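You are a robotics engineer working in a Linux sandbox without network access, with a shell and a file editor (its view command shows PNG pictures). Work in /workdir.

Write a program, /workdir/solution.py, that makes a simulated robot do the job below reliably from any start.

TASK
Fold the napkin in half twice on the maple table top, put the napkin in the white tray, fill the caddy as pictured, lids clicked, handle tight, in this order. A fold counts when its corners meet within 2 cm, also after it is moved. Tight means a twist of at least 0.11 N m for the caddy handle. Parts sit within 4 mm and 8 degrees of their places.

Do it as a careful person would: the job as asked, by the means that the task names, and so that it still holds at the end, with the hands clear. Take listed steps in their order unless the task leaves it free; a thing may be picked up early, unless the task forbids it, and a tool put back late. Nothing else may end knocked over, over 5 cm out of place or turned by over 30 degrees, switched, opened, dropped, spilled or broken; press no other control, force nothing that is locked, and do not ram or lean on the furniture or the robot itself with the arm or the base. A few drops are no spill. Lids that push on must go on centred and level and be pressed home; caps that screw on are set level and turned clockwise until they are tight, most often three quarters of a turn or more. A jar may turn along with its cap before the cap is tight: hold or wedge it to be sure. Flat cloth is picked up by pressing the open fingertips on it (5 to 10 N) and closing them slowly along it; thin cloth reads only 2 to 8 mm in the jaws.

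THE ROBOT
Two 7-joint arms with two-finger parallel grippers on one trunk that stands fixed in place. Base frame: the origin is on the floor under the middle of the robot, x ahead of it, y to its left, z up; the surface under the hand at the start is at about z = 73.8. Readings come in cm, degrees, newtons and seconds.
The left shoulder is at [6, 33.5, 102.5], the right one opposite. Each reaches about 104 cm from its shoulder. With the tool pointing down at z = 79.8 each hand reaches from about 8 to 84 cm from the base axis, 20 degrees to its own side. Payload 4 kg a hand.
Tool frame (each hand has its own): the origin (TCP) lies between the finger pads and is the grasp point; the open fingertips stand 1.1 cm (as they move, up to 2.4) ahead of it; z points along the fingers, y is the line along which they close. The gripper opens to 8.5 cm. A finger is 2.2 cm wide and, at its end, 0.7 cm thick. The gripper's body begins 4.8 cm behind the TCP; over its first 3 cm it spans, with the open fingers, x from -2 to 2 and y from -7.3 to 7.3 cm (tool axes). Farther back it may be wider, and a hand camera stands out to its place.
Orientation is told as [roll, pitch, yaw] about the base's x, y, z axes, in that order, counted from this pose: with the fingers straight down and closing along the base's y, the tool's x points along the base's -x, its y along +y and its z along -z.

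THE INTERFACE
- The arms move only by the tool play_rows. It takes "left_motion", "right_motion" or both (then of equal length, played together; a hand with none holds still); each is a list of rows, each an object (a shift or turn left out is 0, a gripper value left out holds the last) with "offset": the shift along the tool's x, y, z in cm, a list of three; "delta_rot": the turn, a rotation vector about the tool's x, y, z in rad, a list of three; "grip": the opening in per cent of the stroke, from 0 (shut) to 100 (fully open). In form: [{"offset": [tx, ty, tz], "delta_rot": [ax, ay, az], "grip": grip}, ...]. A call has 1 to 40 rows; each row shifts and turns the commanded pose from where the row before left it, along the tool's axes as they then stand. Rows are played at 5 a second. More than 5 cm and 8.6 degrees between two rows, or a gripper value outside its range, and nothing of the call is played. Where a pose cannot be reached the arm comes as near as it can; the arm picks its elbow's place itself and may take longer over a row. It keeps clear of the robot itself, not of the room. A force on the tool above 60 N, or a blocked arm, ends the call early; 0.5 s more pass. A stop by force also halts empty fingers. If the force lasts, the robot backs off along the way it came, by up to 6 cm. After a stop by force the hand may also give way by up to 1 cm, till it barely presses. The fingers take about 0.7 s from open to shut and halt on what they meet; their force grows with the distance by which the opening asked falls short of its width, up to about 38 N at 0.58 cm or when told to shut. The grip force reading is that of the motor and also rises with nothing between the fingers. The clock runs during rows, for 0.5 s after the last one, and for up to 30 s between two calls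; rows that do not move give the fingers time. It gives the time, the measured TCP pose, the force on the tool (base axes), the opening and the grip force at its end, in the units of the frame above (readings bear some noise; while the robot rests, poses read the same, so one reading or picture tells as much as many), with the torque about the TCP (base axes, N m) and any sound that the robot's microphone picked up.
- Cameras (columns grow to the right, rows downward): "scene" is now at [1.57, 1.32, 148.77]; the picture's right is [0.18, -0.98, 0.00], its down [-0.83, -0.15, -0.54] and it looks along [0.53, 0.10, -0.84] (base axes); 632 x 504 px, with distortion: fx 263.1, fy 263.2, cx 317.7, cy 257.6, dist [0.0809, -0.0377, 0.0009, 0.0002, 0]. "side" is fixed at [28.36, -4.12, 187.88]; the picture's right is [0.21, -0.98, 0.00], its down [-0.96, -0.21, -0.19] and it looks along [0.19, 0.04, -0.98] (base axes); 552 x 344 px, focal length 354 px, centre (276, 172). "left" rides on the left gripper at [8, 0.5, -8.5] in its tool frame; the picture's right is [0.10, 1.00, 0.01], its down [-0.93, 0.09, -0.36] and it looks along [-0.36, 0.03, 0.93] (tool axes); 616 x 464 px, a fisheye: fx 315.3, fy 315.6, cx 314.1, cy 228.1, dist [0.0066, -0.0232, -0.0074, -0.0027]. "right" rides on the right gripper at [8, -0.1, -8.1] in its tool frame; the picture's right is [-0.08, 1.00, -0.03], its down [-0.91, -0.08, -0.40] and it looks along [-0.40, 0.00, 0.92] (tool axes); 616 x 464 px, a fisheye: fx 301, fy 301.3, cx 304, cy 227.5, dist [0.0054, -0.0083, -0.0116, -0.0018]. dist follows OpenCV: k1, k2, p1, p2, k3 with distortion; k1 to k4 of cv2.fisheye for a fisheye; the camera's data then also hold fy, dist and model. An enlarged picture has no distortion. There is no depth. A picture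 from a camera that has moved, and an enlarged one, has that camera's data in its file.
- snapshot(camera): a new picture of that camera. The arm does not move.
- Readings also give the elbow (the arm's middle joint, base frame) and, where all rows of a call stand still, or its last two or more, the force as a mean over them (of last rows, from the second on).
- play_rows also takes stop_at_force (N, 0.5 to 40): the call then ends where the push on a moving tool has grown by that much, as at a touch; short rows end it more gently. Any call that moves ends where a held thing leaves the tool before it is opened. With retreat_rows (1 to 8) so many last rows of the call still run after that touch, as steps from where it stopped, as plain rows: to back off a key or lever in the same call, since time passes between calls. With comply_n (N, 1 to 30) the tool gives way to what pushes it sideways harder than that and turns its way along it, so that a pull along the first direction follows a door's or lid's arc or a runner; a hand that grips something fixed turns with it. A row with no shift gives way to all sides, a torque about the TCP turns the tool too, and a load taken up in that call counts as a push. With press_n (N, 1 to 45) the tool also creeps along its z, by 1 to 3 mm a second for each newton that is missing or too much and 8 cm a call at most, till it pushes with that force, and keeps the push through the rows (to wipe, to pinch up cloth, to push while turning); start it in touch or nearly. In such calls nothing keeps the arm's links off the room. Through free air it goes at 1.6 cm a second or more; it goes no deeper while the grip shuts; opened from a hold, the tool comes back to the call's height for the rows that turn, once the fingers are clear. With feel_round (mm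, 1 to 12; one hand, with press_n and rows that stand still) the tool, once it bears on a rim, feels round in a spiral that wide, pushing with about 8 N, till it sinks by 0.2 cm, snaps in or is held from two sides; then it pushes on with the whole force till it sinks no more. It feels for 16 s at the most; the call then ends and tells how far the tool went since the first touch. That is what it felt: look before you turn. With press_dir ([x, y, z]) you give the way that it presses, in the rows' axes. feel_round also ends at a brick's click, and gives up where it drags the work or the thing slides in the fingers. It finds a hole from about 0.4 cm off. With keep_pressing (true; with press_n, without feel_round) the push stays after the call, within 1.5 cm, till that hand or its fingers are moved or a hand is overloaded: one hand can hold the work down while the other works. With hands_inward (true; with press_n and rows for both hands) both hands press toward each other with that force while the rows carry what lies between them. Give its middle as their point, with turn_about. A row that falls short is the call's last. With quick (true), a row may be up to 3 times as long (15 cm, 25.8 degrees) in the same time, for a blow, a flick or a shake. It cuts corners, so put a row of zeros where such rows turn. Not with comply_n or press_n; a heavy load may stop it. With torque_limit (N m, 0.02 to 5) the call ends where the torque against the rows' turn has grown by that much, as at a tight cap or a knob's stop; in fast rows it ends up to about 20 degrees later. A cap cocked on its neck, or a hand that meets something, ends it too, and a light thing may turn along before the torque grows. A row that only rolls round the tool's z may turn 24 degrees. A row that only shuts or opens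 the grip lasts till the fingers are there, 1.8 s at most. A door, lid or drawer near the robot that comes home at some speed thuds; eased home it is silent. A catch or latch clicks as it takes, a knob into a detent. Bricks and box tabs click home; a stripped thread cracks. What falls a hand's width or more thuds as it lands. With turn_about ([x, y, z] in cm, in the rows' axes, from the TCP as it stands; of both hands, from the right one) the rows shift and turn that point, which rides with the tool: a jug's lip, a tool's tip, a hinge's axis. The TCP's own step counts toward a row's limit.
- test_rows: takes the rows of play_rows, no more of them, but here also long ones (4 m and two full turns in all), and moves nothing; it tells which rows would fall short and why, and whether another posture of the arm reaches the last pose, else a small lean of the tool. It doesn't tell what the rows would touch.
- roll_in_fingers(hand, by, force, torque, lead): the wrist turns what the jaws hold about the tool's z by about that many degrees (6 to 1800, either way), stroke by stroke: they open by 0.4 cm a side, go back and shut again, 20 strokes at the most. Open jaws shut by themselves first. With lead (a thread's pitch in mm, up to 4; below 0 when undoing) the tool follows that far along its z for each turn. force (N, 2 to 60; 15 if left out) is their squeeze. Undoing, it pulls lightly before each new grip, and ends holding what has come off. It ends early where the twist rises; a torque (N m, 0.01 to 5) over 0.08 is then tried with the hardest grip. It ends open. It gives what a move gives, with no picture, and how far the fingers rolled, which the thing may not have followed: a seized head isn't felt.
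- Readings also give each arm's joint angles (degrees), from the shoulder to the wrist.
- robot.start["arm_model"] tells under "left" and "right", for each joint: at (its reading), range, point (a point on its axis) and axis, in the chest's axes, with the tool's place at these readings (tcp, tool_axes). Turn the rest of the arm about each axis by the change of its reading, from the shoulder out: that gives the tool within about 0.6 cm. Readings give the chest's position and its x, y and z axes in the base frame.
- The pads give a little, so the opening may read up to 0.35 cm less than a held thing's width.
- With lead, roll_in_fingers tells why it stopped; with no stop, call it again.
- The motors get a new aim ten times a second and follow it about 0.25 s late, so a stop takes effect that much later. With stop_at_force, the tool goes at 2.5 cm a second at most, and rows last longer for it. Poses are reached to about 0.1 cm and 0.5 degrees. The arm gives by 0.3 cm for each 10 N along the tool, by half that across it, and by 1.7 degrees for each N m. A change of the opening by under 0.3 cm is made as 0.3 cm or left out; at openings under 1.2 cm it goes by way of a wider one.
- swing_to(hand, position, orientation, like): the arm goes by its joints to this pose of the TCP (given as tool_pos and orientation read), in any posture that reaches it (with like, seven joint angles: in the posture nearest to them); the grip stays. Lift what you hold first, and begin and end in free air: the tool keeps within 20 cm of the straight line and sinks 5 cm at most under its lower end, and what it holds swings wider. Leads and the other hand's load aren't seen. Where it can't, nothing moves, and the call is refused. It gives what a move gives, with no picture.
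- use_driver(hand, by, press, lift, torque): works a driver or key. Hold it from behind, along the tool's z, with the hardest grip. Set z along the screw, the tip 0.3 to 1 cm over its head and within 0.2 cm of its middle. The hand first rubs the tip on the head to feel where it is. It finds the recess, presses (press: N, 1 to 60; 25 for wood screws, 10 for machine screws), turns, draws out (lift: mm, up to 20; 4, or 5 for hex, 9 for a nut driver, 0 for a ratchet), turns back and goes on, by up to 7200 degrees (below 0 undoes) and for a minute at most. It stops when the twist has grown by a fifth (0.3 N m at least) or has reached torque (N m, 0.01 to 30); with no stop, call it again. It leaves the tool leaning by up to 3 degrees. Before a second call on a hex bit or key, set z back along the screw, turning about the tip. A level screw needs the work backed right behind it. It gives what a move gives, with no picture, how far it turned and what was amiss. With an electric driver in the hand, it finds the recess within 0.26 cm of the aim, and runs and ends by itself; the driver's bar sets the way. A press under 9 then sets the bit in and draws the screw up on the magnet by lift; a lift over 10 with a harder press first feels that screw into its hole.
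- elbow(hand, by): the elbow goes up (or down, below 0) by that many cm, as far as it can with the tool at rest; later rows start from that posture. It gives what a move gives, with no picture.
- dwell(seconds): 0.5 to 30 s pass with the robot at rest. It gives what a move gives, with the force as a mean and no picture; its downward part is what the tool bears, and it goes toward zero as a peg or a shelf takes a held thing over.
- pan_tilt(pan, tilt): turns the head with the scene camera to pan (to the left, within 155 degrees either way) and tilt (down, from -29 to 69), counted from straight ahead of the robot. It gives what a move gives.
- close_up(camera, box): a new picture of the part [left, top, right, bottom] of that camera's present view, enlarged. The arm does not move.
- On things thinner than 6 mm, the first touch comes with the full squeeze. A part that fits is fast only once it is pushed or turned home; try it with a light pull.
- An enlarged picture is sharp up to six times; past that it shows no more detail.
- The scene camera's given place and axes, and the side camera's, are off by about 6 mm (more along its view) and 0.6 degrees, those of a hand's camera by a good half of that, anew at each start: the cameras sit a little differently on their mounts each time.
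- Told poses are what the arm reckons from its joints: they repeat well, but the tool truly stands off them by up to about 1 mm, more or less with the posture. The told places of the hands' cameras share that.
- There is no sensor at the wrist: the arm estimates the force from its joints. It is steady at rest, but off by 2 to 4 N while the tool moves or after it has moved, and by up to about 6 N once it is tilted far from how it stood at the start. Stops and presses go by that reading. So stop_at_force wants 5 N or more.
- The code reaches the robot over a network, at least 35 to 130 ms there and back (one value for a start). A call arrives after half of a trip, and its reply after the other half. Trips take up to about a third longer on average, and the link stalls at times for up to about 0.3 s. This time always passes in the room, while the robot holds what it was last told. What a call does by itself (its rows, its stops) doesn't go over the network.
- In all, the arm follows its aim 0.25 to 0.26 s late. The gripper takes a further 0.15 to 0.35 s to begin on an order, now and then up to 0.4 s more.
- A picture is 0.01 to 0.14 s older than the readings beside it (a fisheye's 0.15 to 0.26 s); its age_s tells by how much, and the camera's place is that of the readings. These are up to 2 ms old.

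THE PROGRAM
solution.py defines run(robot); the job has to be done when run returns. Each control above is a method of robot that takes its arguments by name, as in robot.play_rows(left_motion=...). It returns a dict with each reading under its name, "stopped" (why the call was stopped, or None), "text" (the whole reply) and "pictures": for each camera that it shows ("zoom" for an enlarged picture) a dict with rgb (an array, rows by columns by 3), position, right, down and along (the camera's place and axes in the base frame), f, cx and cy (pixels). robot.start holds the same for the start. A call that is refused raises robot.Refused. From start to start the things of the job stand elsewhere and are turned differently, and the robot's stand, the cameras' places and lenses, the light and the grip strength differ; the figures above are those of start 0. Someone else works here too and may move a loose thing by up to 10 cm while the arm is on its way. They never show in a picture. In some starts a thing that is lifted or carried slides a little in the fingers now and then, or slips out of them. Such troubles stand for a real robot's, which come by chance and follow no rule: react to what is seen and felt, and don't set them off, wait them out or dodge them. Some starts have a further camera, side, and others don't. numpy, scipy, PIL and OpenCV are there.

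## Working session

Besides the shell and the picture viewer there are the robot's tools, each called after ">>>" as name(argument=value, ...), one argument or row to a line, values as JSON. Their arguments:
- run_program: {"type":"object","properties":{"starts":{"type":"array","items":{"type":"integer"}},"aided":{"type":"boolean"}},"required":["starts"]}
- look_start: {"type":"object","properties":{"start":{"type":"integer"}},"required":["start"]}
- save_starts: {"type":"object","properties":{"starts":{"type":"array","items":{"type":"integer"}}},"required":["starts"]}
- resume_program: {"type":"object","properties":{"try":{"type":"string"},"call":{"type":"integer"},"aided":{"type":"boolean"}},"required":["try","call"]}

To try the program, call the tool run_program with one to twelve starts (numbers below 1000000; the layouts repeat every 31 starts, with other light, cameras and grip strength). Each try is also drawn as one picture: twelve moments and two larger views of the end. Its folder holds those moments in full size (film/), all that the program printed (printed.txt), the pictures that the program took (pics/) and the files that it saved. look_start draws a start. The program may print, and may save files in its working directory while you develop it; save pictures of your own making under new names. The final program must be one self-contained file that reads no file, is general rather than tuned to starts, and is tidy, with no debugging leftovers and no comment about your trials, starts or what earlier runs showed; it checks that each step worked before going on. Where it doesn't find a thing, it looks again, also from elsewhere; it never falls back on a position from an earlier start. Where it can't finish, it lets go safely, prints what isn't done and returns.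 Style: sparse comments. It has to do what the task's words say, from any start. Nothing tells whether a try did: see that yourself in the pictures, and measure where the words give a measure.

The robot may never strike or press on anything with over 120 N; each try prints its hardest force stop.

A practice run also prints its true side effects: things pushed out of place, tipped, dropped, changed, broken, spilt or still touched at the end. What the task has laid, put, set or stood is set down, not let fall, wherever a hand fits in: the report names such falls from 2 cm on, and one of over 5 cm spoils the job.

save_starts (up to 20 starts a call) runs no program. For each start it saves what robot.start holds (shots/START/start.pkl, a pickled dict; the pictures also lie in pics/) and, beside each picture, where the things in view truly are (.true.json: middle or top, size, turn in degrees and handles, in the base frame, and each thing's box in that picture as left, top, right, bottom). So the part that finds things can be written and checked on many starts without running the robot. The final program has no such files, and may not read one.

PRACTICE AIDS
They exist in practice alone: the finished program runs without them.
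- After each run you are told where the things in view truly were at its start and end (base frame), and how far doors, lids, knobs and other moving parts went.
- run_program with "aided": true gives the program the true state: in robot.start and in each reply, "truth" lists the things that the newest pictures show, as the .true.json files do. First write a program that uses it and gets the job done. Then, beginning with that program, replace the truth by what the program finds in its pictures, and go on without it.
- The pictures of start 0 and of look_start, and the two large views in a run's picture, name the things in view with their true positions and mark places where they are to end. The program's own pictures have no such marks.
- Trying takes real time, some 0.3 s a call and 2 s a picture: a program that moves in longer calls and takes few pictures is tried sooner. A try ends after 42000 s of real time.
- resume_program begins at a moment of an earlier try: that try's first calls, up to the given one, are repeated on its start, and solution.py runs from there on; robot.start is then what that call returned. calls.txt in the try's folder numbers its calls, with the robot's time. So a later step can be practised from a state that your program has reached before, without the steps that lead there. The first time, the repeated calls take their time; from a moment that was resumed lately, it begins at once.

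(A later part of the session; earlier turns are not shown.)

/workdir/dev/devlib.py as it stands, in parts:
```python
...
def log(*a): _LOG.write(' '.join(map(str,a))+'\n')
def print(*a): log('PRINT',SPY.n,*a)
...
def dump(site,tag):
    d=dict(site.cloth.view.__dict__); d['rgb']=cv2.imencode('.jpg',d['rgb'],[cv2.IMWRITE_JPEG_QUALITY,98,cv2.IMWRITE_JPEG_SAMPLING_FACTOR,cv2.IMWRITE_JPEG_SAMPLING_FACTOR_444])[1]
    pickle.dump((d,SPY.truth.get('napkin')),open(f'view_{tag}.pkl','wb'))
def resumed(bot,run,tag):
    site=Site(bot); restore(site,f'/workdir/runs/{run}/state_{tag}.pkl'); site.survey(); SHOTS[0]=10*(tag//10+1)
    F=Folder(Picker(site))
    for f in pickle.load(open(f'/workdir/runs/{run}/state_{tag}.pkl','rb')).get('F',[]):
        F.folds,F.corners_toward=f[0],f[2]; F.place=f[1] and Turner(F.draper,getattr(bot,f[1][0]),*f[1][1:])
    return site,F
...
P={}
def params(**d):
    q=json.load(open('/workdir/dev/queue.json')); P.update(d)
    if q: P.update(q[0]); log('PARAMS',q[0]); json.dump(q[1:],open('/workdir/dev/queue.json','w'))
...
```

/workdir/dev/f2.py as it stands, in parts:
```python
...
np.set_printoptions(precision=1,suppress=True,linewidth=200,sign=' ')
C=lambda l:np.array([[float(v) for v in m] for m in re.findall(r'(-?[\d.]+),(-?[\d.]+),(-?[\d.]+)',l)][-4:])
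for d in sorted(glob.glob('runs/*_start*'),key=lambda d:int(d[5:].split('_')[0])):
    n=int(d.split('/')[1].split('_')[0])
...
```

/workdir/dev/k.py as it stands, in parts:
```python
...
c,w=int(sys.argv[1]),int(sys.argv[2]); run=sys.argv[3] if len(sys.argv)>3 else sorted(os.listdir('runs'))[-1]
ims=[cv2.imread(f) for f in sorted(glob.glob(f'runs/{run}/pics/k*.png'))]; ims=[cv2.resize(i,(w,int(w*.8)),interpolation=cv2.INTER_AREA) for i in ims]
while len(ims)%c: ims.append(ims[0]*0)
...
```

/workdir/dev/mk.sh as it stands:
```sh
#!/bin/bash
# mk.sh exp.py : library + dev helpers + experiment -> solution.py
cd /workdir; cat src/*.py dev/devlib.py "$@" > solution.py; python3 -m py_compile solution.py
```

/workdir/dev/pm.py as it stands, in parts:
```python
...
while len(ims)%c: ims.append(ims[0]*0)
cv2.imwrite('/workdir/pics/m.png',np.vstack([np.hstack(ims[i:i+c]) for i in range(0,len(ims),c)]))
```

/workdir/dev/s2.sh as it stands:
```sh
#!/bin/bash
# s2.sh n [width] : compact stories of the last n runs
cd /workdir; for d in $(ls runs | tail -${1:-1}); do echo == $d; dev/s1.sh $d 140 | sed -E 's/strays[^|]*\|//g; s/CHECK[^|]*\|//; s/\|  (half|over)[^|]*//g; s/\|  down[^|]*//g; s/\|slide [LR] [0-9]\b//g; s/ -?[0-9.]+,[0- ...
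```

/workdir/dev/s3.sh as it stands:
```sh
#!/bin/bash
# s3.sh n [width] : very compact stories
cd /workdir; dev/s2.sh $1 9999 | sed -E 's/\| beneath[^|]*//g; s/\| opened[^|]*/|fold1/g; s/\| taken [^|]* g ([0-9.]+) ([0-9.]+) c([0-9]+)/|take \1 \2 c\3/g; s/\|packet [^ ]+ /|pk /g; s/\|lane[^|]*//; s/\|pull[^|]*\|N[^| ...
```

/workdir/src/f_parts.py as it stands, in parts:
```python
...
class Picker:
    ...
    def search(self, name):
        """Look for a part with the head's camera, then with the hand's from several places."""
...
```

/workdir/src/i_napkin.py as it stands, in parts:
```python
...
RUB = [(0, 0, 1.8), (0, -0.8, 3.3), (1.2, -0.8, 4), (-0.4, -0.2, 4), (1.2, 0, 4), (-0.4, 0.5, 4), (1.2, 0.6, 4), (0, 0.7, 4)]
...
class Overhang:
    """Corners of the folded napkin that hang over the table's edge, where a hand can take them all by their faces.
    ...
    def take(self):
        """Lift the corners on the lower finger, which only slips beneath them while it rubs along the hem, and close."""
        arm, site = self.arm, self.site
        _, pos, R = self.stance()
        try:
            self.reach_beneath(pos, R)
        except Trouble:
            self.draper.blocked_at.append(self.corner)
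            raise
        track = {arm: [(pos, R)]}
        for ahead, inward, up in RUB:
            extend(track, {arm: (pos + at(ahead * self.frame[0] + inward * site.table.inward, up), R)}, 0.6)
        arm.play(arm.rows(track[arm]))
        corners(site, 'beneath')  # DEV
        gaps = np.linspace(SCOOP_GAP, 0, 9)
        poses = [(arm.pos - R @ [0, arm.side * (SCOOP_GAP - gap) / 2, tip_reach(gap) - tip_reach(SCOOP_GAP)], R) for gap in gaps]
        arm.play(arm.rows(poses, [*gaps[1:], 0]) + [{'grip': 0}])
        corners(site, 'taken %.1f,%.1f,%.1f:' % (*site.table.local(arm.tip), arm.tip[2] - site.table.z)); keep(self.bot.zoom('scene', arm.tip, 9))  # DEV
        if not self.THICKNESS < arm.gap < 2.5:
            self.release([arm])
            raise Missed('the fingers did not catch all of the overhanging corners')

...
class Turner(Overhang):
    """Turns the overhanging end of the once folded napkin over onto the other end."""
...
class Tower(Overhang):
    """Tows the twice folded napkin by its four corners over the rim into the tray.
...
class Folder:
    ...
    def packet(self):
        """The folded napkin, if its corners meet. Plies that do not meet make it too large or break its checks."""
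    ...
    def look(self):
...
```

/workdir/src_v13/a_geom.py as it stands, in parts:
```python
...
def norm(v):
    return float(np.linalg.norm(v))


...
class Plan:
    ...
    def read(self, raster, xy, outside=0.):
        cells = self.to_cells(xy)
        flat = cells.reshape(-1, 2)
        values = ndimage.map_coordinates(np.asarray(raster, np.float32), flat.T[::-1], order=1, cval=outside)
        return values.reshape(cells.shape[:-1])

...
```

```bash
cd /workdir && dev/s3.sh 8 1500; python3 dev/f2.py 122
```

```text
== 122_start11
N0 0.22|Tu R 29 67|To L 37 169|PRINT 53 the blue shaker slipped out of the fingers; trying again|L0.21 1:.39 2:.36 3:.27|R0.48|str 41.0/0.1 4:.23|L0.21|str 31.0/0.9 5:.82 6:.83 7:.89|L0.21|str 31.3/2.2 8:.83|len 26.52 26.45|Tu R 28 19 9:.78|fold1 10:.4,1.1,1.1|pk 32.12 17.07 545.15 0.87 11:.4,1.1,1.1|pk 32.17 17.15 548.05 0.87|take 6.05 0.21 c202|fold2 13:.26 spr 2.0|pk 16.35 16.95 278.24 0.79|To L 36 134 14:.26 spr 2.2|pk 16.77 16.7 274.59 0.78|To L 36 134|take 0.23 4.47 c239|PRINT 243 the fingers did not catch all of the overhanging corners; looking again 15:.26 spr 2.3|pk 16.94 16.89 279.04 0.88|To L 36 134|take 0.23 4.47 c256|PRINT 260 the fingers did not catch all of the overhanging corners; looking again 16:.26 spr 3.7|pk 16.55 16.9 274.5 0.88|To L 36 134 17:.26 spr 3.7|pk 16.68 16.73 273.33 0.88|To L 36 134|take 0.23 4.47 c282|PRINT 286 the fingers did not catch all of the overhanging corners; looking again 18:.26 spr 2.5|pk 16.77 16.94 279.5 0.89|To L 36 134|take 0.23 4.47 c299|PRINT 303 the fingers did not catch all of the overhanging corners; looking again 19:.26 spr 2.4|pk 16.86 16.95 280.46 0.89|To L 36 134 20:.26 spr 2.5|pk 16.96 16.87 279.22 0.89|To L 36 134|take 0.23 4.47 c325|PRINT 329 the fingers did not catch all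 of the overhanging corners; looking again 21:.26 spr 2.4|pk 16.94 16.94 280.76 0.89|To L 36 134|take 0.23 4.47 c342|PRINT 346 the fingers did not catch all of the overhanging corners; looking again 22:.26 spr 3.7|pk 16.54 16.91 276.48 0.88|R0.4 23:.
== 122_start20
N0 0.22|Tu L 53 73|To L 49 149|L0.89|carried L,1.5,1 1:.29 2:.27|R0.56|str 41.0/1.6 3:.3|L0.63|str 31.0/4.6 4:.76 5:.76 6:.83|L0.2|str 31.1/1.0 7:.8|len 24.24 25.95 8:.87|L0.79|slipped L|PRINT 178 the napkin slipped out of the fingers; looking again 9:.37 10:.4|R0.96 11:.23|L0.53|str 22.3/3.1 12:.57 13:.63|L0.63|str 31.1/2.5 14:.8|len 25.12 26.09 15:.89|L0.23|str 31.7/1.7 16:.83|len 25.99 26.34|Tu L 53 13 17:.78|fold1|N18 1.2,0.6,0.6|pk 31.76 16.47 518.65 0.77|N19 1.,0.6,0.6|pk 31.93 16.48 525.4 0.82 20:.9,0.6,0.6|pk 32.04 16.48 526.93 0.84|take 0.17 6.04 c322|PRINT 326 the fingers did not catch all of the overhanging corners; looking again|N21 1.1,0.6,0.6|pk 32.27 16.41 525.22 0.87|Tu L 53 13|N22 1.3,0.7,0.7|pk 32.76 16.36 529.42 0.86|take 0.2 6.04 c346|fold2 24:.26 spr 0.9|pk 16.54 16.51 271.35 0.77|To L 49 101 25:.26 spr 1.0|pk 16.56 16.69 274.25 0.68|To L 49 101|take 0.26 6.01 c383|tow 92 0|tray moved 1.31 -0.87 12 24 26:.26 spr 1.0|pk 15.56 15.66 238.23 0.75|NAPKIN DONE 802.2|hole 0.27869657|PRINT 427 the wooden handle slipped while it was tipped; trying again|hole 0.26605505|slid handle,wooden array0.1 ,0.01,0.62|tw 0.28|END caddy 0.1 0 H 0.00/7.1 S 0.00/3.8 0.10/3.8 0.10/3.8 0.10/3.8 L 0.00/6.9 0.10/6.9 0.10/6.9 0.10/6.9|
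== 122_start21
N0 0.25|Tu L 68 54|To L 30 200|L0.8 1:.35 2:.33 3:.24|R0.2|str 40.9/1.1 4:.26|R0.68|str 31.7/4.2 5:.83 6:.83 7:.89|L0.64|str 31.5/1.3 8:.86|len 26.99 26.69|Tu R 24 25 9:.82|fold1|N10 1.5,1.5,0.5|pk 31.73 17.03 543.1 0.85|N11 1.4,1.4,0.5|pk 31.58 17.11 545.62 0.83|take 6.04 0.16 c191|PRINT 195 the fingers did not catch all of the overhanging corners; looking again|N12 1.1,1.1,0.5|pk 32.88 17. 555.43 0.89|Tu R 24 25|N13 1.1,1.1,0.5|pk 32.62 17.07 555.5 0.89|take 6.04 0.16 c215|PRINT 219 the fingers did not catch all of the overhanging corners; looking again|N14 1.1,1.1,0.6|pk 32.87 17.03 555.98 0.89|Tu R 24 25|N15 1.1,1.1,0.5|pk 32.51 17.14 556.45 0.89|take 6.04 0.16 c239|PRINT 243 the fingers did not catch all of the overhanging corners; looking again|N16 1.2,1.2,0.5|pk 32.89 17.02 557.95 0.89|Tu R 24 25|N17 1.1,1.1,0.5|pk 32.54 17.13 556.85 0.9 |take 6.04 0.16 c263|PRINT 267 the fingers did not catch all of the overhanging corners; looking again|N18 1.3,1.3,0.5|pk 32.7 16.95 556.65 0.89|Tu R 24 25|N19 1.3,1.3,0.5|pk 32.8 17.06 558.79 0.9 |R0.16 20:.39|L0.68|str 21.2/4.1 21:.59 22:.58 23:.62|R0.52 24:.48 25:.4|L0.72|str 38.2/5.2 26:.28|L0.64|str 28.6/2.7 27:.47 28:.46|R0.2|str 27.6/1.8 29:.7 30:.7 31:.74|NAPKIN FAILED the napkin does not lie folded in the tray|
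== 122_start22
N0 0.19|Tu R 31 66|To L 53 267|L0.6 1:.24|R0.16|slipped R 2:.28|R0.23|carried L,0.1,0,R,1.7,1|str 29.4/2.5 3:.3|L0.36|str 31.6/2.3 4:.74 5:.74 6:.79|L0.21 7:.45 8:.35|R0.21|carried L,0.1,0,R,1.5,1|str 40.7/4.2 9:.35|R0.65|carried L,0.1,0,R,1.8,1|str 30.0/2.9 10:.78 11:.78 12:.81|L0.23 13:.49 14:.41|R0.29|carried L,0.1,0,R,1.6,1|str 40.8/1.9 15:.37|L0.23|str 28.9/3.3 16:.79 17:.79 18:.88|L0.47 19:.38 20:.29|R0.23|carried L,0.2,0,R,1.6,1|str 34.9/2.6 21:.24|R0.31|carried L,0.1,0,R,2.1,1|str 27.8/1.6 22:.82 23:.82 24:.84|L0.21 25:.34 26:.27|R0.39|str 40.6/4.2 27:.21|R0.31|carried L,0.0,0,R,2.2,2|str 31.2/0.8 28:.78 29:.78|carried L,0.1,0,R,2.2,3 30:.83|NAPKIN FAILED the napkin does not lie folded in the tray|
== 122_start24
N0 0.22|Tu L 57 68|To L 55 164|PRINT 52 the fingers missed the yellow lid; trying again|L0.32 1:.36 2:.33|R0.0 3:.31|R1.04|str 40.9/1.9 4:.27|L0.68|str 29.7/1.2 5:.81 6:.8 7:.85|L0.2|str 30.9/0.8 8:.81|len 24.81 26.29 9:.85|L0.56|str 31.8/1.6 10:.85|len 26.42 26.38|Tu L 57 20 11:.81|fold1 12:.3,0.8,0.8|pk 31.93 16.34 523.37 0.89 13:.3,0.8,0.8|pk 31.99 16.42 530.68 0.89 14:.3,0.7,0.7|pk 31.95 16.5 530.46 0.89|take 0.2 3.96 c245|fold2 16:.26 spr 0.8|pk 16.39 16.51 272.86 0.87|To L 55 128 17:.27 spr 0.9|pk 16.44 17.26 280.03 0.85|To L 55 128|take 0.27 5.97 c282|tow 120 0 18:.26 spr 0.8|pk 14.96 15.74 229.34 0.83|NAPKIN DONE 609.5|hole 0.25287083|tw 0.36|END caddy 0.1 0 H 0.00/7.1 S 0.05/3.8 0.09/3.8 0.07/3.8 0.14/3.8 L 0.05/6.9 0.09/6.9 0.07/6.9 0.14/6.9|
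== 122_start25
N0 0.24|Tu R 30 54|To L 40 167|L0.2|carried L,1.7,1 1:.32 2:.29|R0.59|carried L,10.0,2,R,12.9,13|PRINT 73 the arms cannot carry the napkin that way; looking again 3:.3 4:.27 5:.31|R0.79 6:.48 7:.41|L1.03|str 39.8/4.3 8:.3|R0.73|str 31.1/1.7 9:.26|L0.59|carried R,1.7,7,L,1.8,5|str 12.9/12.9 10:.46|L0.73|str 30.7/1.0 11:.38|R0.15|str 23.4/1.7 12:.31 13:.34|R0.64 14:.44 15:.37|L0.79|str 38.8/2.3 16:.3|R0.55|str 31.1/2.9 17:.85 18:.83 19:.89|L0.2|carried L,0.8,1,R,1.7,1|str 28.7/0.9 20:.76 21:.79|R0.2 22:.36 23:.31|L0.2|str 37.3/4.4 24:.37|L0.68|slipped L 25:.35 26:.31|L0.73|str 37.2/4.8 27:.25|R0.77|str 21.6/1.8 28:.49 29:.51|NAPKIN FAILED the napkin does not lie folded in the tray|
== 122_start27
N0 0.18|Tu L 61 57|To L 51 167|L1.4 1:.3 2:.26|R0.19|str 40.6/4.3 3:.19 4:.3|R0.31 5:.27|L0.25|str 32.1/2.5 6:.27|R0.71|str 27.3/3.0 7:.29|L0.53|carried R,1.5,6,L,1.2,1|str 14.5/23.1 8:.25|R0.0 9:.23|R0.4|str 28.3/1.9 10:.58 11:.58 12:.64|L0.19|str 31.2/4.0 13:.85|len 26.6 26.33|Tu L 61 33 14:.8|fold1 15:.6,0.4,0.4|pk 31.68 16.38 521.19 0.8  16:.6,0.4,0.4|pk 31.57 16.41 522.92 0.78|take 0.15 4.03 c243|PRINT 247 the fingers did not catch all of the overhanging corners; looking again|N17 3.3,0.4,0.4|pk 33.03 16.3 535.16 0.89|Tu L 61 33|take 0.15 4.03 c260|PRINT 264 the fingers did not catch all of the overhanging corners; looking again 18:.6,0.4,0.4|pk 33.04 16.24 534.76 0.9 |Tu L 61 33 19:.6,0.4,0.4|pk 32.82 16.37 535.75 0.89|take 0.15 4.03 c285|PRINT 289 the fingers did not catch all of the overhanging corners; looking again|N20 2.5,0.4,0.4|pk 32.87 16.3 534.64 0.89|Tu L 61 33|N21 2.6,0.4,0.4|pk 32.4 16.42 531.36 0.88|take 0.15 4.03 c310|PRINT 314 the fingers did not catch all of the overhanging corners; looking again|N22 2.9,0.3,0.3|pk 33. 16.23 535.28 0.9 |Tu L 61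 33|N23 2.9,0.4,0.4|pk 32.69 16.38 532.69 0.89|take 0.15 4.03 c335|PRINT 339 the fingers did not catch all of the overhanging corners; looking again|N24 3.7,0.3,0.3|pk 33.05 16.23 534.08 0.9 |L0.19 25:.38 26:.35|R0.0 27:.3|R0.53|str 32.7/2.3 28:.34|L0.15|str 28.2/2.2 29:.64 30:.69|NAPKIN FAILED the napkin does not lie folded in the tray|
== 122_start28
N0 0.21|Tu R 37 54|To L 43 196|L0.83 1:.23|R0.67|carried L,2.8,101,R,3.6,1|carried L,31.3,101,R,36.8,57|PRINT 71 the arms cannot carry the napkin that way; looking again|carried L,3.6,101,R,3.6,1 2:.25|R0.26 3:.4|L0.19|str 24.9/1.1 4:.8 5:.81 6:.87|L0.35|str 29.8/0.7 7:.85|len 26.04 26.4 8:.91|L0.48|str 30.0/1.1 9:.85|len 26.19 26.26 10:.91|L0.67|str 31.4/1.2 11:.84|len 26.2 26.12|Tu R 37 18 12:.8|fold1 13:.3,0.3,1.|pk 32.3 16.87 550.04 0.86 14:.2,0.2,0.8|pk 32.46 16.76 547.58 0.87|take 6.02 0.16 c232|PRINT 236 the fingers did not catch all of the overhanging corners; looking again 15:.2,0.2,0.9|pk 32.6 16.72 545.04 0.87|Tu R 37 18 16:.2,0.2,0.7|pk 32.94 16.78 551.23 0.86|take 6.02 0.19 c256|fold2 18:.26 spr 1.2|pk 16.19 16.66 272.12 0.79|To L 43 160 19:.26 spr 1.4|pk 16.97 16.7 282.58 0.83|To L 43 160|take 0.29 4.48 c293|tow 151 0|tray moved 0.9 1.98 33 40 20:.2 spr 6.2|pk 17.07 12.84 198.74 0.14|L0.19 21:.4,0.4,4.8|R0.51|str 28.1/0.7 22:.65 23:.64 24:.76|L0.45|str 31.2/1.0 25:.77|len 24.09 25.18 26:.84|NAPKIN FAILED the napkin does not lie folded in the tray|
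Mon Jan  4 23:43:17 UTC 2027
122/11  0.4 over  0.1,-1.2 -2.6,-1.6 -2.6,-1.3 | after -0.1,-1.5 -0.6,-1.6 -1.3,-1.4 | 2.0 2.1 2.4 3.8 3.6 2.5 2.5 2.4 2.4 3.7
122/28  0.7 over -0.4,-0.2 -2.5,-1.2 -2.7,-1.3 | after -0.1,-0.3  0.2,-0.5 -0.3,-0.7 | 1.2 1.4 6.2
122/20  0.6 over -0.2,-0.2 -2.4,-0.9 -2.5,-1.3 | after -0.1,-0.2 -0.1,-0.1 -0.5,-0.3 | 0.9 1.0 1.0
122/24  0.4 over  0.0, 0.2 -1.7, 0.0 -1.5,-0.0 | after  0.1, 0.2  0.5, 0.2  0.6, 0.2 | 0.8 0.9 0.8
```

```bash
cd /workdir && for k in 21 27 28 20 24 11; do echo $k; grep -E '^  (taken|half)' runs/122_start$k/log.txt | sed -E 's/ call.*//; s/ [-0-9.]+,[0-9.]+,(-?0\.[0-2]) / /g;s/ [-0-9.]+,[0-9.]+,(-?0\.[0-2]) / /g; s/half.* g/half g/' | cut -c1-120; done; python3 - <<'E'
import cv2,numpy as np
ims=[]
for f in ('21/pics/k00','21/pics/k01','27/pics/k00','27/pics/k01','28/pics/k00','28/pics/k01','20/pics/k00','20/pics/k01','24/pics/k00'):
    im=cv2.imread(f'runs/122_start{f}.png'); h,w=im.shape[:2]
    ims.append(cv2.resize(im[h//2-110:h//2+90,w//2-140:w//2+140],(420,300))); cv2.putText(ims[-1],f,(5,15),0,0.5,(0,0,255),1)
cv2.imwrite('pics/m.png',np.vstack([np.hstack(ims[i:i+3]) for i in (0,3,6)]))
E
```

```text
21
  half g 0.16 0.2
  taken -1.2,26.3,1.0: -2.5,24.9,1.6 -1.5,24.2,-0.3 g 6.04 0.16
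  taken -1.1,25.9,0.9: -2.5,24.7,1.4 -1.6,23.9,-0.6 g 6.04 0.16
  taken -1.1,25.7,0.9: -2.3,24.5,1.4 -1.4,23.7,-0.5 g 6.04 0.16
  taken -1.0,25.6,0.9: -2.2,24.3,1.5 -1.4,23.5,-0.3 g 6.04 0.16
27
  half g 0.19 0.19
  taken -1.1,58.2,0.9: -2.5,60.1,1.7 1.8,29.8,0.5 1.9,30.2,0.3 0.1,59.7,1.4 g 0.15 4.03
  taken -1.0,60.4,0.9: -2.4,61.7,1.7 1.4,30.3,0.6 1.7,30.6,0.4 g 0.15 4.03
  taken -1.1,59.0,0.9: -2.2,60.6,1.8 2.1,29.1,0.6 2.2,29.4,0.4 0.2,59.6,1.1 g 0.15 4.03
  taken -1.1,59.0,0.9: -2.6,60.3,1.7 1.8,29.6,0.5 1.8,29.9,0.3 1.1,58.8,0.5 g 0.15 4.03
  taken -1.1,58.8,0.8: -2.6,60.2,1.7 2.2,29.1,0.6 2.3,29.4,0.3 1.0,58.4,0.3 g 0.15 4.03
28
  half g 0.19 0.19
  taken -1.1,38.3,0.9: -0.5,35.9,2.0 -0.3,36.7,1.5 g 6.02 0.16
  taken -1.2,37.7,0.9: -2.4,35.8,2.1 -2.1,36.4,1.6 g 6.02 0.19
  taken -1.0,40.5,1.0: -1.6,41.9,1.7 -1.8,42.4,2.1 -2.1,42.6,2.4 -1.9,42.2,2.2 g 0.29 4.48
20
  half g 0.23 0.17
  taken -1.0,51.0,0.9: 0.1,53.6,2.2 2.0,22.3,0.5 -0.2,52.7,1.8 g 0.17 6.04
  taken -1.1,51.9,0.9: -2.3,53.9,2.3 2.2,22.4,0.6 -2.4,53.2,1.9 g 0.2 6.04
  taken -1.0,46.4,0.9: -0.6,49.4,2.6 -1.1,49.2,2.6 -1.4,48.3,2.1 0.1,49.2,3.4 g 0.26 6.01
24
  half g 0.2 0.15
  taken -1.0,54.5,1.0: 2.4,25.8,0.3 -1.4,56.0,1.9 -1.5,56.3,2.0 g 0.2 3.96
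  taken -1.1,52.4,0.9: -1.9,54.7,2.4 -2.4,54.6,2.5 -2.4,54.7,2.7 -2.0,54.5,2.2 g 0.27 5.97
11
  half g 0.21 0.21
  taken -1.0,30.0,0.9: -1.7,28.2,1.6 -2.3,28.1,1.8 g 6.05 0.21
  taken -1.1,34.3,0.9: -1.7,35.1,1.4 -1.7,36.7,-0.4 -2.0,35.8,1.7 -1.8,36.1,1.9 g 0.23 4.47
  taken -1.1,37.0,1.0: -3.3,37.0,1.7 0.0,38.5,1.6 -3.1,37.8,2.2 -3.0,38.0,2.4 g 0.23 4.47
  taken -1.0,34.4,0.8: -2.1,35.2,1.4 -0.5,36.8,0.9 -2.2,36.1,1.7 -2.2,36.4,2.0 g 0.23 4.47
  taken -1.2,36.6,1.0: -3.1,37.4,2.3 -2.8,37.9,2.4 -2.7,38.6,3.0 g 0.23 4.47
  taken -1.1,34.0,0.8: -2.1,35.0,1.4 -2.1,35.4,1.6 -2.1,36.2,2.1 g 0.23 4.47
  taken -1.1,36.4,0.9: -3.1,37.0,1.6 0.3,38.1,2.0 -2.9,37.9,2.2 -2.8,38.2,2.5 g 0.23 4.47
```

View /workdir/pics/m.png

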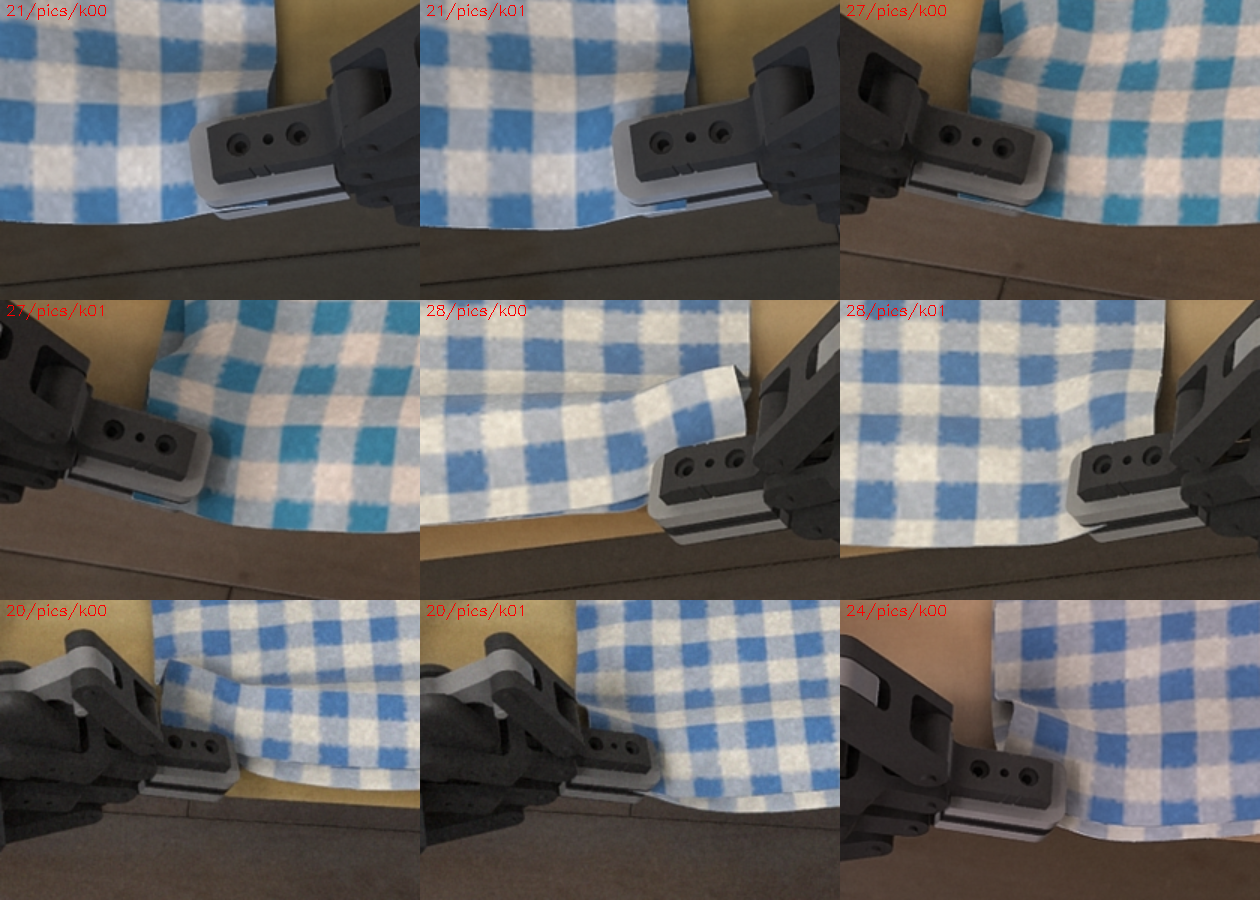

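```bash
cd /workdir && for k in 21 27 28 20 11; do grep -E '^NAP|^  beneath' runs/122_start$k/log.txt | grep -B1 beneath | grep NAP | head -2 | cut -c1-100; done; cat > dev/t8.py <<'E'
# takes from a resumed moment
TAGS={21:('122_start21',11),27:('122_start27',16),28:('122_start28',14),20:('122_start20',20),11:('122_start11',14)}
@guarded
def run(bot):
    params(n=1,over=0,out=1.8)
    site,F=resumed(bot,*TAGS[SPY.k]); F.look()
    RUB[:]=P['rub']; Turner.OVERHANG+=P['over']; Tower.OVERHANG+=P['over']; F.place=None
    old=Overhang.take; count=[0]
    def take(self):
        self.THICKNESS=9; count[0]+=1
        if count[0]==P['n']: self.release=lambda arms:0
        old(self)
    Overhang.take=take
    for _ in range(12):
        try: (F.fold_again if F.folds==1 else F.into_tray)(site.cloth.packet(site.table.yaw))
        except Trouble as t: pass
        if count[0]>=P['n']: break
        F.look()
E
dev/mk.sh dev/t8.py; cat > dev/tk.sh <<'E'
#!/bin/bash
# tk.sh n: takes of the last n runs
cd /workdir; for d in $(ls -d runs/* | sort -V | tail -$1); do echo == $d; grep -E '^NAP|^  (taken|beneath)|Error|PARAMS' $d/log.txt | grep -E -B1 'beneath|taken|Error' | grep -v '^--' | sed -E 's/ (call|near) [0-9[].*//; s/NAP [0-9]+$//; s/ [-0-9.]+,[0-9.]+,(-?0\.[0-9]) g/ g/' | cut -c1-130; done
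E
chmod +x dev/tk.sh; sed -i "s/sed -E 's\/ (call|near).*' | cut/sed -E 's\/ near .*\/\/; s\/ call [0-9]+\/\/' | cut/" dev/tk.sh
python3 -c "
import json
v=dict(rub=[(0,0,1.2),(0.4,0,1.8),(-0.4,-0.1,2.3),(0.4,-0.2,2.7),(-0.3,-0.2,2.9),(0,-0.1,2.9)],n=2)
json.dump([v]*5,open('dev/queue.json','w'))"
```

```text
NAP 11 call 183 0.5 -2.6,24.7,-1.1 -1.4,24.3,-0.7 2.8,54.7,-0.1 2.3,54.8,0.0 near [1.4 1.4 0.5 0.5] 
NAP 13 call 207 0.5 -2.4,24.4,-1.3 -1.4,23.9,-1.0 3.0,55.5,-0.1 2.5,55.5,0.0 near [1.1 1.1 0.5 0.5] 
NAP 16 call 234 0.49 -2.1,59.7,-1.5 1.8,29.9,0.5 1.9,30.2,0.3 -1.8,60.2,-1.3 near [0.6 0.4 0.4 0.6] 
NAP 17 call 251 0.51 -1.9,62.1,-0.5 1.4,30.3,0.6 1.7,30.6,0.4 0.6,60.7,1.1 near [3.3 0.4 0.4 3.3] sp
NAP 14 call 224 0.5 2.3,67.4,-0.1 2.1,67.5,-0.0 -2.4,36.3,-0.7 -1.9,36.5,-1.2 near [0.2 0.2 0.8 0.8]
NAP 16 call 248 0.51 2.6,67.4,-0.1 2.4,67.4,-0.0 -2.5,35.8,-1.0 -2.0,36.0,-1.4 near [0.2 0.2 0.7 0.7
NAP 20 call 314 0.51 -2.4,52.8,-0.5 2.0,22.3,0.5 2.2,22.1,-0.0 -2.3,52.6,-1.4 near [0.9 0.6 0.6 0.9]
NAP 22 call 338 0.51 -2.0,54.0,-0.8 2.2,22.4,0.6 2.5,22.1,-0.0 -2.2,53.2,-1.8 near [1.3 0.7 0.7 1.3]
NAP 11 call 193 0.5 -2.0,28.3,-1.3 3.3,59.0,0.0 2.2,59.3,0.0 -2.4,28.4,-1.3 near [0.4 1.1 1.1 0.4] s
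NAP 14 call 229 0.26 -2.4,35.4,-0.4 -1.6,37.3,-0.3 -2.7,36.8,-0.8 -2.8,36.4,-0.4 near [1.1 1.3 0.6 0
```

>>> resume_program(
  try="122_start21",
  call=183,
  aided=true,
)

```text
start 21: the program ran to its end; ended at 429 s after 38 calls; force stops 0; side effects: ws napkin is still touched; picture: runs/123_start21/film.png
truly, at the start (base frame, cm): napkin middle [56.8, 9.1, 75.7], its own corners [[45.9, 16.4, 73.9], [49.0, 11.6, 73.6], [71.5, 1.7, 73.6], [52.4, 9.0, 77.3]], 25% lying open; maple table top top [61.8, 46.8, 73.6], turned -84.0 degrees; tray top [57.6, 36.7, 74.0], turned -88.0 degrees; sprinkle caddy middle [62.1, -15.8, 75.4], turned -87.0 degrees; pink sprinkle shaker middle [40.7, -21.1, 76.6], turned -1.0 degrees; blue sprinkle shaker middle [38.2, -14.4, 76.6], turned -179.0 degrees; yellow sprinkle shaker middle [50.5, -33.7, 76.6], turned -119.0 degrees; purple sprinkle shaker middle [80.8, -25.0, 76.6], turned -166.0 degrees; pink shaker lid middle [40.4, -28.8, 74.3], turned 113.0 degrees; blue shaker lid middle [46.1, 1.0, 74.3], turned -96.0 degrees; yellow shaker lid middle [50.4, -18.7, 74.3], turned 154.0 degrees; purple shaker lid middle [45.1, -8.1, 74.3], turned -51.0 degrees; caddy handle middle [67.1, -30.2, 75.0], turned -148.0 degrees; white tray middle [57.6, 36.7, 74.6], turned -88.0 degrees
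truly, at the end (base frame, cm): napkin middle [39.6, -1.1, 73.8], its own corners [[30.4, -16.5, 74.6], [31.9, -16.5, 74.6], [32.9, 14.7, 73.6], [32.5, 14.8, 73.7]], 50% lying open; maple table top top [61.8, 46.8, 73.6], turned -84.0 degrees; tray top [57.6, 36.7, 74.0], turned -88.0 degrees; sprinkle caddy middle [62.1, -15.8, 75.4], turned -87.0 degrees; pink sprinkle shaker middle [61.6, -26.4, 76.6], turned 62.0 degrees; blue sprinkle shaker middle [44.2, -33.2, 76.6], turned 127.0 degrees; yellow sprinkle shaker middle [50.5, -33.7, 76.6], turned -119.0 degrees; purple sprinkle shaker middle [80.8, -25.0, 76.6], turned -166.0 degrees; pink shaker lid middle [40.4, -28.8, 74.3], turned 113.0 degrees; blue shaker lid middle [48.5, -26.7, 74.3], turned -80.0 degrees; yellow shaker lid middle [74.2, -23.2, 74.3], turned 129.0 degrees; purple shaker lid middle [56.8, -29.9, 74.3], turned -76.0 degrees; caddy handle middle [67.1, -30.2, 75.0], turned -148.0 degrees; white pack middle [39.6, 59.7, 74.6], turned -73.0 degrees; pink pack middle [38.0, 65.4, 74.6], turned -82.0 degrees; blue pack middle [50.9, 54.9, 74.6], turned -114.0 degrees
```

>>> resume_program(
  try="122_start27",
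  call=234,
  aided=true,
)

```text
start 27: the program ran to its end; ended at 608 s after 48 calls; force stops 0; side effects: ws napkin is still touched; picture: runs/124_start27/film.png
truly, at the start (base frame, cm): napkin middle [55.1, 15.4, 77.1], its own corners [[44.9, 22.5, 75.4], [51.0, 14.7, 74.9], [67.1, 13.2, 74.9], [52.3, 15.9, 79.0]], 18% lying open; maple table top top [65.4, 52.3, 74.8], turned -88.0 degrees; tray top [49.8, 44.9, 75.2], turned -105.0 degrees; sprinkle caddy middle [64.3, -8.5, 76.6], turned -106.0 degrees; pink sprinkle shaker middle [46.5, -4.4, 77.8], turned 76.0 degrees; blue sprinkle shaker middle [69.1, -21.7, 77.8], turned -36.0 degrees; yellow sprinkle shaker middle [48.7, -21.9, 77.8], turned 162.0 degrees; purple sprinkle shaker middle [36.8, -24.5, 77.8], turned -26.0 degrees; pink shaker lid middle [40.5, 9.6, 75.6], turned -110.0 degrees; blue shaker lid middle [50.9, -13.1, 75.6], turned -139.0 degrees; yellow shaker lid middle [39.0, -29.6, 75.6], turned 131.0 degrees; purple shaker lid middle [36.7, -8.8, 75.6], turned -151.0 degrees; caddy handle middle [61.3, -28.6, 76.2], turned -6.0 degrees; white tray middle [49.8, 44.9, 75.8], turned -105.0 degrees; caddy leaflet middle [86.1, -6.4, 88.1], turned -84.0 degrees
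truly, at the end (base frame, cm): napkin middle [39.3, 13.9, 75.1], its own corners [[28.8, 28.0, 75.5], [34.2, -2.7, 75.4], [34.3, -2.3, 75.2], [29.4, 27.7, 75.4]], 50% lying open; maple table top top [65.4, 52.3, 74.8], turned -88.0 degrees; tray top [49.8, 44.9, 75.2], turned -105.0 degrees; sprinkle caddy middle [64.3, -8.5, 76.6], turned -106.0 degrees; pink sprinkle shaker middle [60.9, -21.6, 77.8], turned 56.0 degrees; blue sprinkle shaker middle [69.1, -21.7, 77.8], turned -36.0 degrees; yellow sprinkle shaker middle [48.7, -21.9, 77.8], turned 162.0 degrees; purple sprinkle shaker middle [36.8, -24.5, 77.8], turned -26.0 degrees; pink shaker lid middle [41.8, -19.2, 75.6], turned -148.0 degrees; blue shaker lid middle [50.9, -13.1, 75.6], turned -139.0 degrees; yellow shaker lid middle [39.0, -29.6, 75.6], turned 131.0 degrees; purple shaker lid middle [36.7, -8.8, 75.6], turned -151.0 degrees; caddy handle middle [61.3, -28.6, 76.2], turned -6.0 degrees; white tray middle [49.8, 44.9, 75.8], turned -105.0 degrees; white pack middle [36.4, 63.0, 75.9], turned -82.0 degrees
truly, parts that move: pink pretzel box left front ear turns from 90 (shut) to 0 (open) degrees: -0 at the start, -0 to -0 on the way, -0 at the end
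```

>>> resume_program(
  try="122_start28",
  call=224,
  aided=true,
)

```text
start 28: the program ran to its end; ended at 526 s after 38 calls; force stops 0; side effects: ws napkin is still touched; picture: runs/125_start28/film.png
truly, at the start (base frame, cm): napkin middle [72.0, -1.1, 76.0], its own corners [[66.5, 11.5, 76.7], [64.9, 3.0, 74.3], [83.9, -9.4, 74.0], [70.1, 1.6, 76.9]], 21% lying open; maple table top top [79.0, 38.5, 74.0], turned -89.0 degrees; tray top [79.4, 33.3, 74.4], turned -127.0 degrees; sprinkle caddy middle [76.1, -24.5, 75.8], turned -72.0 degrees; pink sprinkle shaker middle [54.3, -26.3, 77.0], turned 100.0 degrees; blue sprinkle shaker middle [59.7, -40.0, 77.0], turned 6.0 degrees; yellow sprinkle shaker middle [76.8, -36.1, 77.0], turned -54.0 degrees; purple sprinkle shaker middle [50.5, -3.3, 77.0], turned 57.0 degrees; pink shaker lid middle [52.3, -34.6, 74.7], turned 34.0 degrees; blue shaker lid middle [58.5, -29.7, 74.7], turned 179.0 degrees; yellow shaker lid middle [49.2, -19.2, 74.7], turned -92.0 degrees; purple shaker lid middle [53.6, 1.2, 74.7], turned -11.0 degrees; caddy handle middle [72.1, -38.3, 75.4], turned 138.0 degrees
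truly, at the end (base frame, cm): napkin middle [52.2, 4.5, 74.3], its own corners [[47.1, 21.5, 74.0], [46.9, 21.5, 74.1], [42.9, -10.3, 75.3], [43.3, -9.4, 74.6]], 49% lying open; maple table top top [79.0, 38.5, 74.0], turned -89.0 degrees; tray top [79.4, 33.3, 74.4], turned -127.0 degrees; sprinkle caddy middle [76.1, -24.5, 75.8], turned -72.0 degrees; pink sprinkle shaker middle [54.3, -26.3, 77.0], turned 100.0 degrees; blue sprinkle shaker middle [59.7, -40.0, 77.0], turned 6.0 degrees; yellow sprinkle shaker middle [76.8, -36.1, 77.0], turned -54.0 degrees; purple sprinkle shaker middle [63.1, -23.4, 77.0], turned 39.0 degrees; pink shaker lid middle [52.3, -34.6, 74.7], turned 34.0 degrees; blue shaker lid middle [58.5, -29.7, 74.7], turned 179.0 degrees; yellow shaker lid middle [53.4, -40.7, 74.7], turned -130.0 degrees; purple shaker lid middle [63.3, -34.4, 74.7], turned -29.0 degrees; caddy handle middle [72.1, -38.3, 75.4], turned 138.0 degrees; white pack middle [50.2, 49.2, 75.0], turned -139.0 degrees; pink pack middle [56.7, 58.9, 75.0], turned -87.0 degrees; pink pretzel box left front ear middle [53.8, 72.8, 74.1], turned to -0.0 degrees (shut 90.0, open 0.0)
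truly, parts that move: pink pretzel box left front ear turns from 90 (shut) to 0 (open) degrees: -0 at the start, -0 to -0 on the way, -0 at the end
```

```bash
cd /workdir; cat > dev/tk.py <<'E'
# tk.py n: takes of the last n runs (near corners only) + montage
import glob,re,sys,numpy as np,cv2
C=lambda l:np.array([[float(v) for v in m] for m in re.findall(r'(-?[\d.]+),(-?[\d.]+),(-?[\d.]+)',l)])
ims=[]
for d in sorted(glob.glob('runs/*_start*'),key=lambda d:int(d[5:].split('_')[0]))[-int(sys.argv[1]):]:
    L=[l for l in open(d+'/log.txt').read().split('\n') if not l.startswith('  #')]
    for i,l in enumerate(L):
        if 'Error' in l or l.startswith('PRINT'): print(l)
        if l.startswith('  taken'):
            c=C(l); tip=c[0]; near=np.linalg.norm(c[1:,:2]-tip[:2],axis=1)<8
            f=lambda c:' '.join('%.1f,%.1f,%.1f'%(p[0],abs(p[1]-tip[1]),p[2]) for p in c[-4:][near]) if len(c)>3 else '?'
            print(d[5:].replace('_start','/'),f(C(next(x for x in L[i::-1] if x.startswith('NAP')))),'|',f(C(L[i-1])),'| tip',tip[0],tip[2],':',f(c),'g',min(map(float,re.search(r' g (\S+) (\S+)',l).groups())))
    for g in sorted(glob.glob(d+'/pics/k*.png')):
        im=cv2.imread(g); h,w=im.shape[:2]
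        ims.append(cv2.resize(im[h//2-110:h//2+90,w//2-140:w//2+140],(315,225))); cv2.putText(ims[-1],d[5:]+g[-7:-4],(5,15),0,0.5,(0,0,255),1)
while len(ims)%4: ims.append(ims[0]*0)
cv2.imwrite('pics/m.png',np.vstack([np.hstack(ims[i:i+4]) for i in range(0,len(ims),4)]))
E
python3 dev/tk.py 3
```

```text
123/21 -2.6,1.6,-1.1 -1.4,2.0,-0.7 | -2.9,1.6,0.6 -1.3,1.9,0.9 | tip -2.0 -0.1 : -2.9,2.0,0.8 -1.3,2.3,0.8 g 0.2
123/21 -2.6,1.8,-1.1 -1.3,2.1,-0.7 | -2.9,1.7,0.7 -1.2,2.0,0.8 | tip -2.0 0.2 : -2.9,1.9,0.9 -1.4,2.0,0.9 g 0.2
124/27 -2.1,1.6,-1.5 -1.8,2.1,-1.3 | -2.7,1.6,0.6 -2.2,1.8,0.7 | tip -2.0 0.1 : -2.9,1.9,1.0 -2.3,1.9,0.9 g 0.19
124/27 -2.2,1.8,-1.3 -1.8,1.8,-1.1 | -2.8,1.6,0.8 -2.1,1.6,0.7 | tip -1.9 -0.1 : -2.6,2.1,0.6 -2.0,1.8,0.5 g 0.19
125/28 -2.4,1.9,-0.7 -1.9,1.7,-1.2 | -2.4,1.8,1.2 -2.0,1.5,0.8 | tip -1.9 -0.1 : -2.6,2.2,1.1 -2.1,1.6,0.6 g 0.19
125/28 -2.7,2.0,-0.1 -2.0,1.5,-1.1 | -2.7,1.7,1.0 -2.2,1.3,0.6 | tip -1.9 -0.2 : -2.7,2.2,1.1 -2.3,1.3,0.5 g 0.19
```

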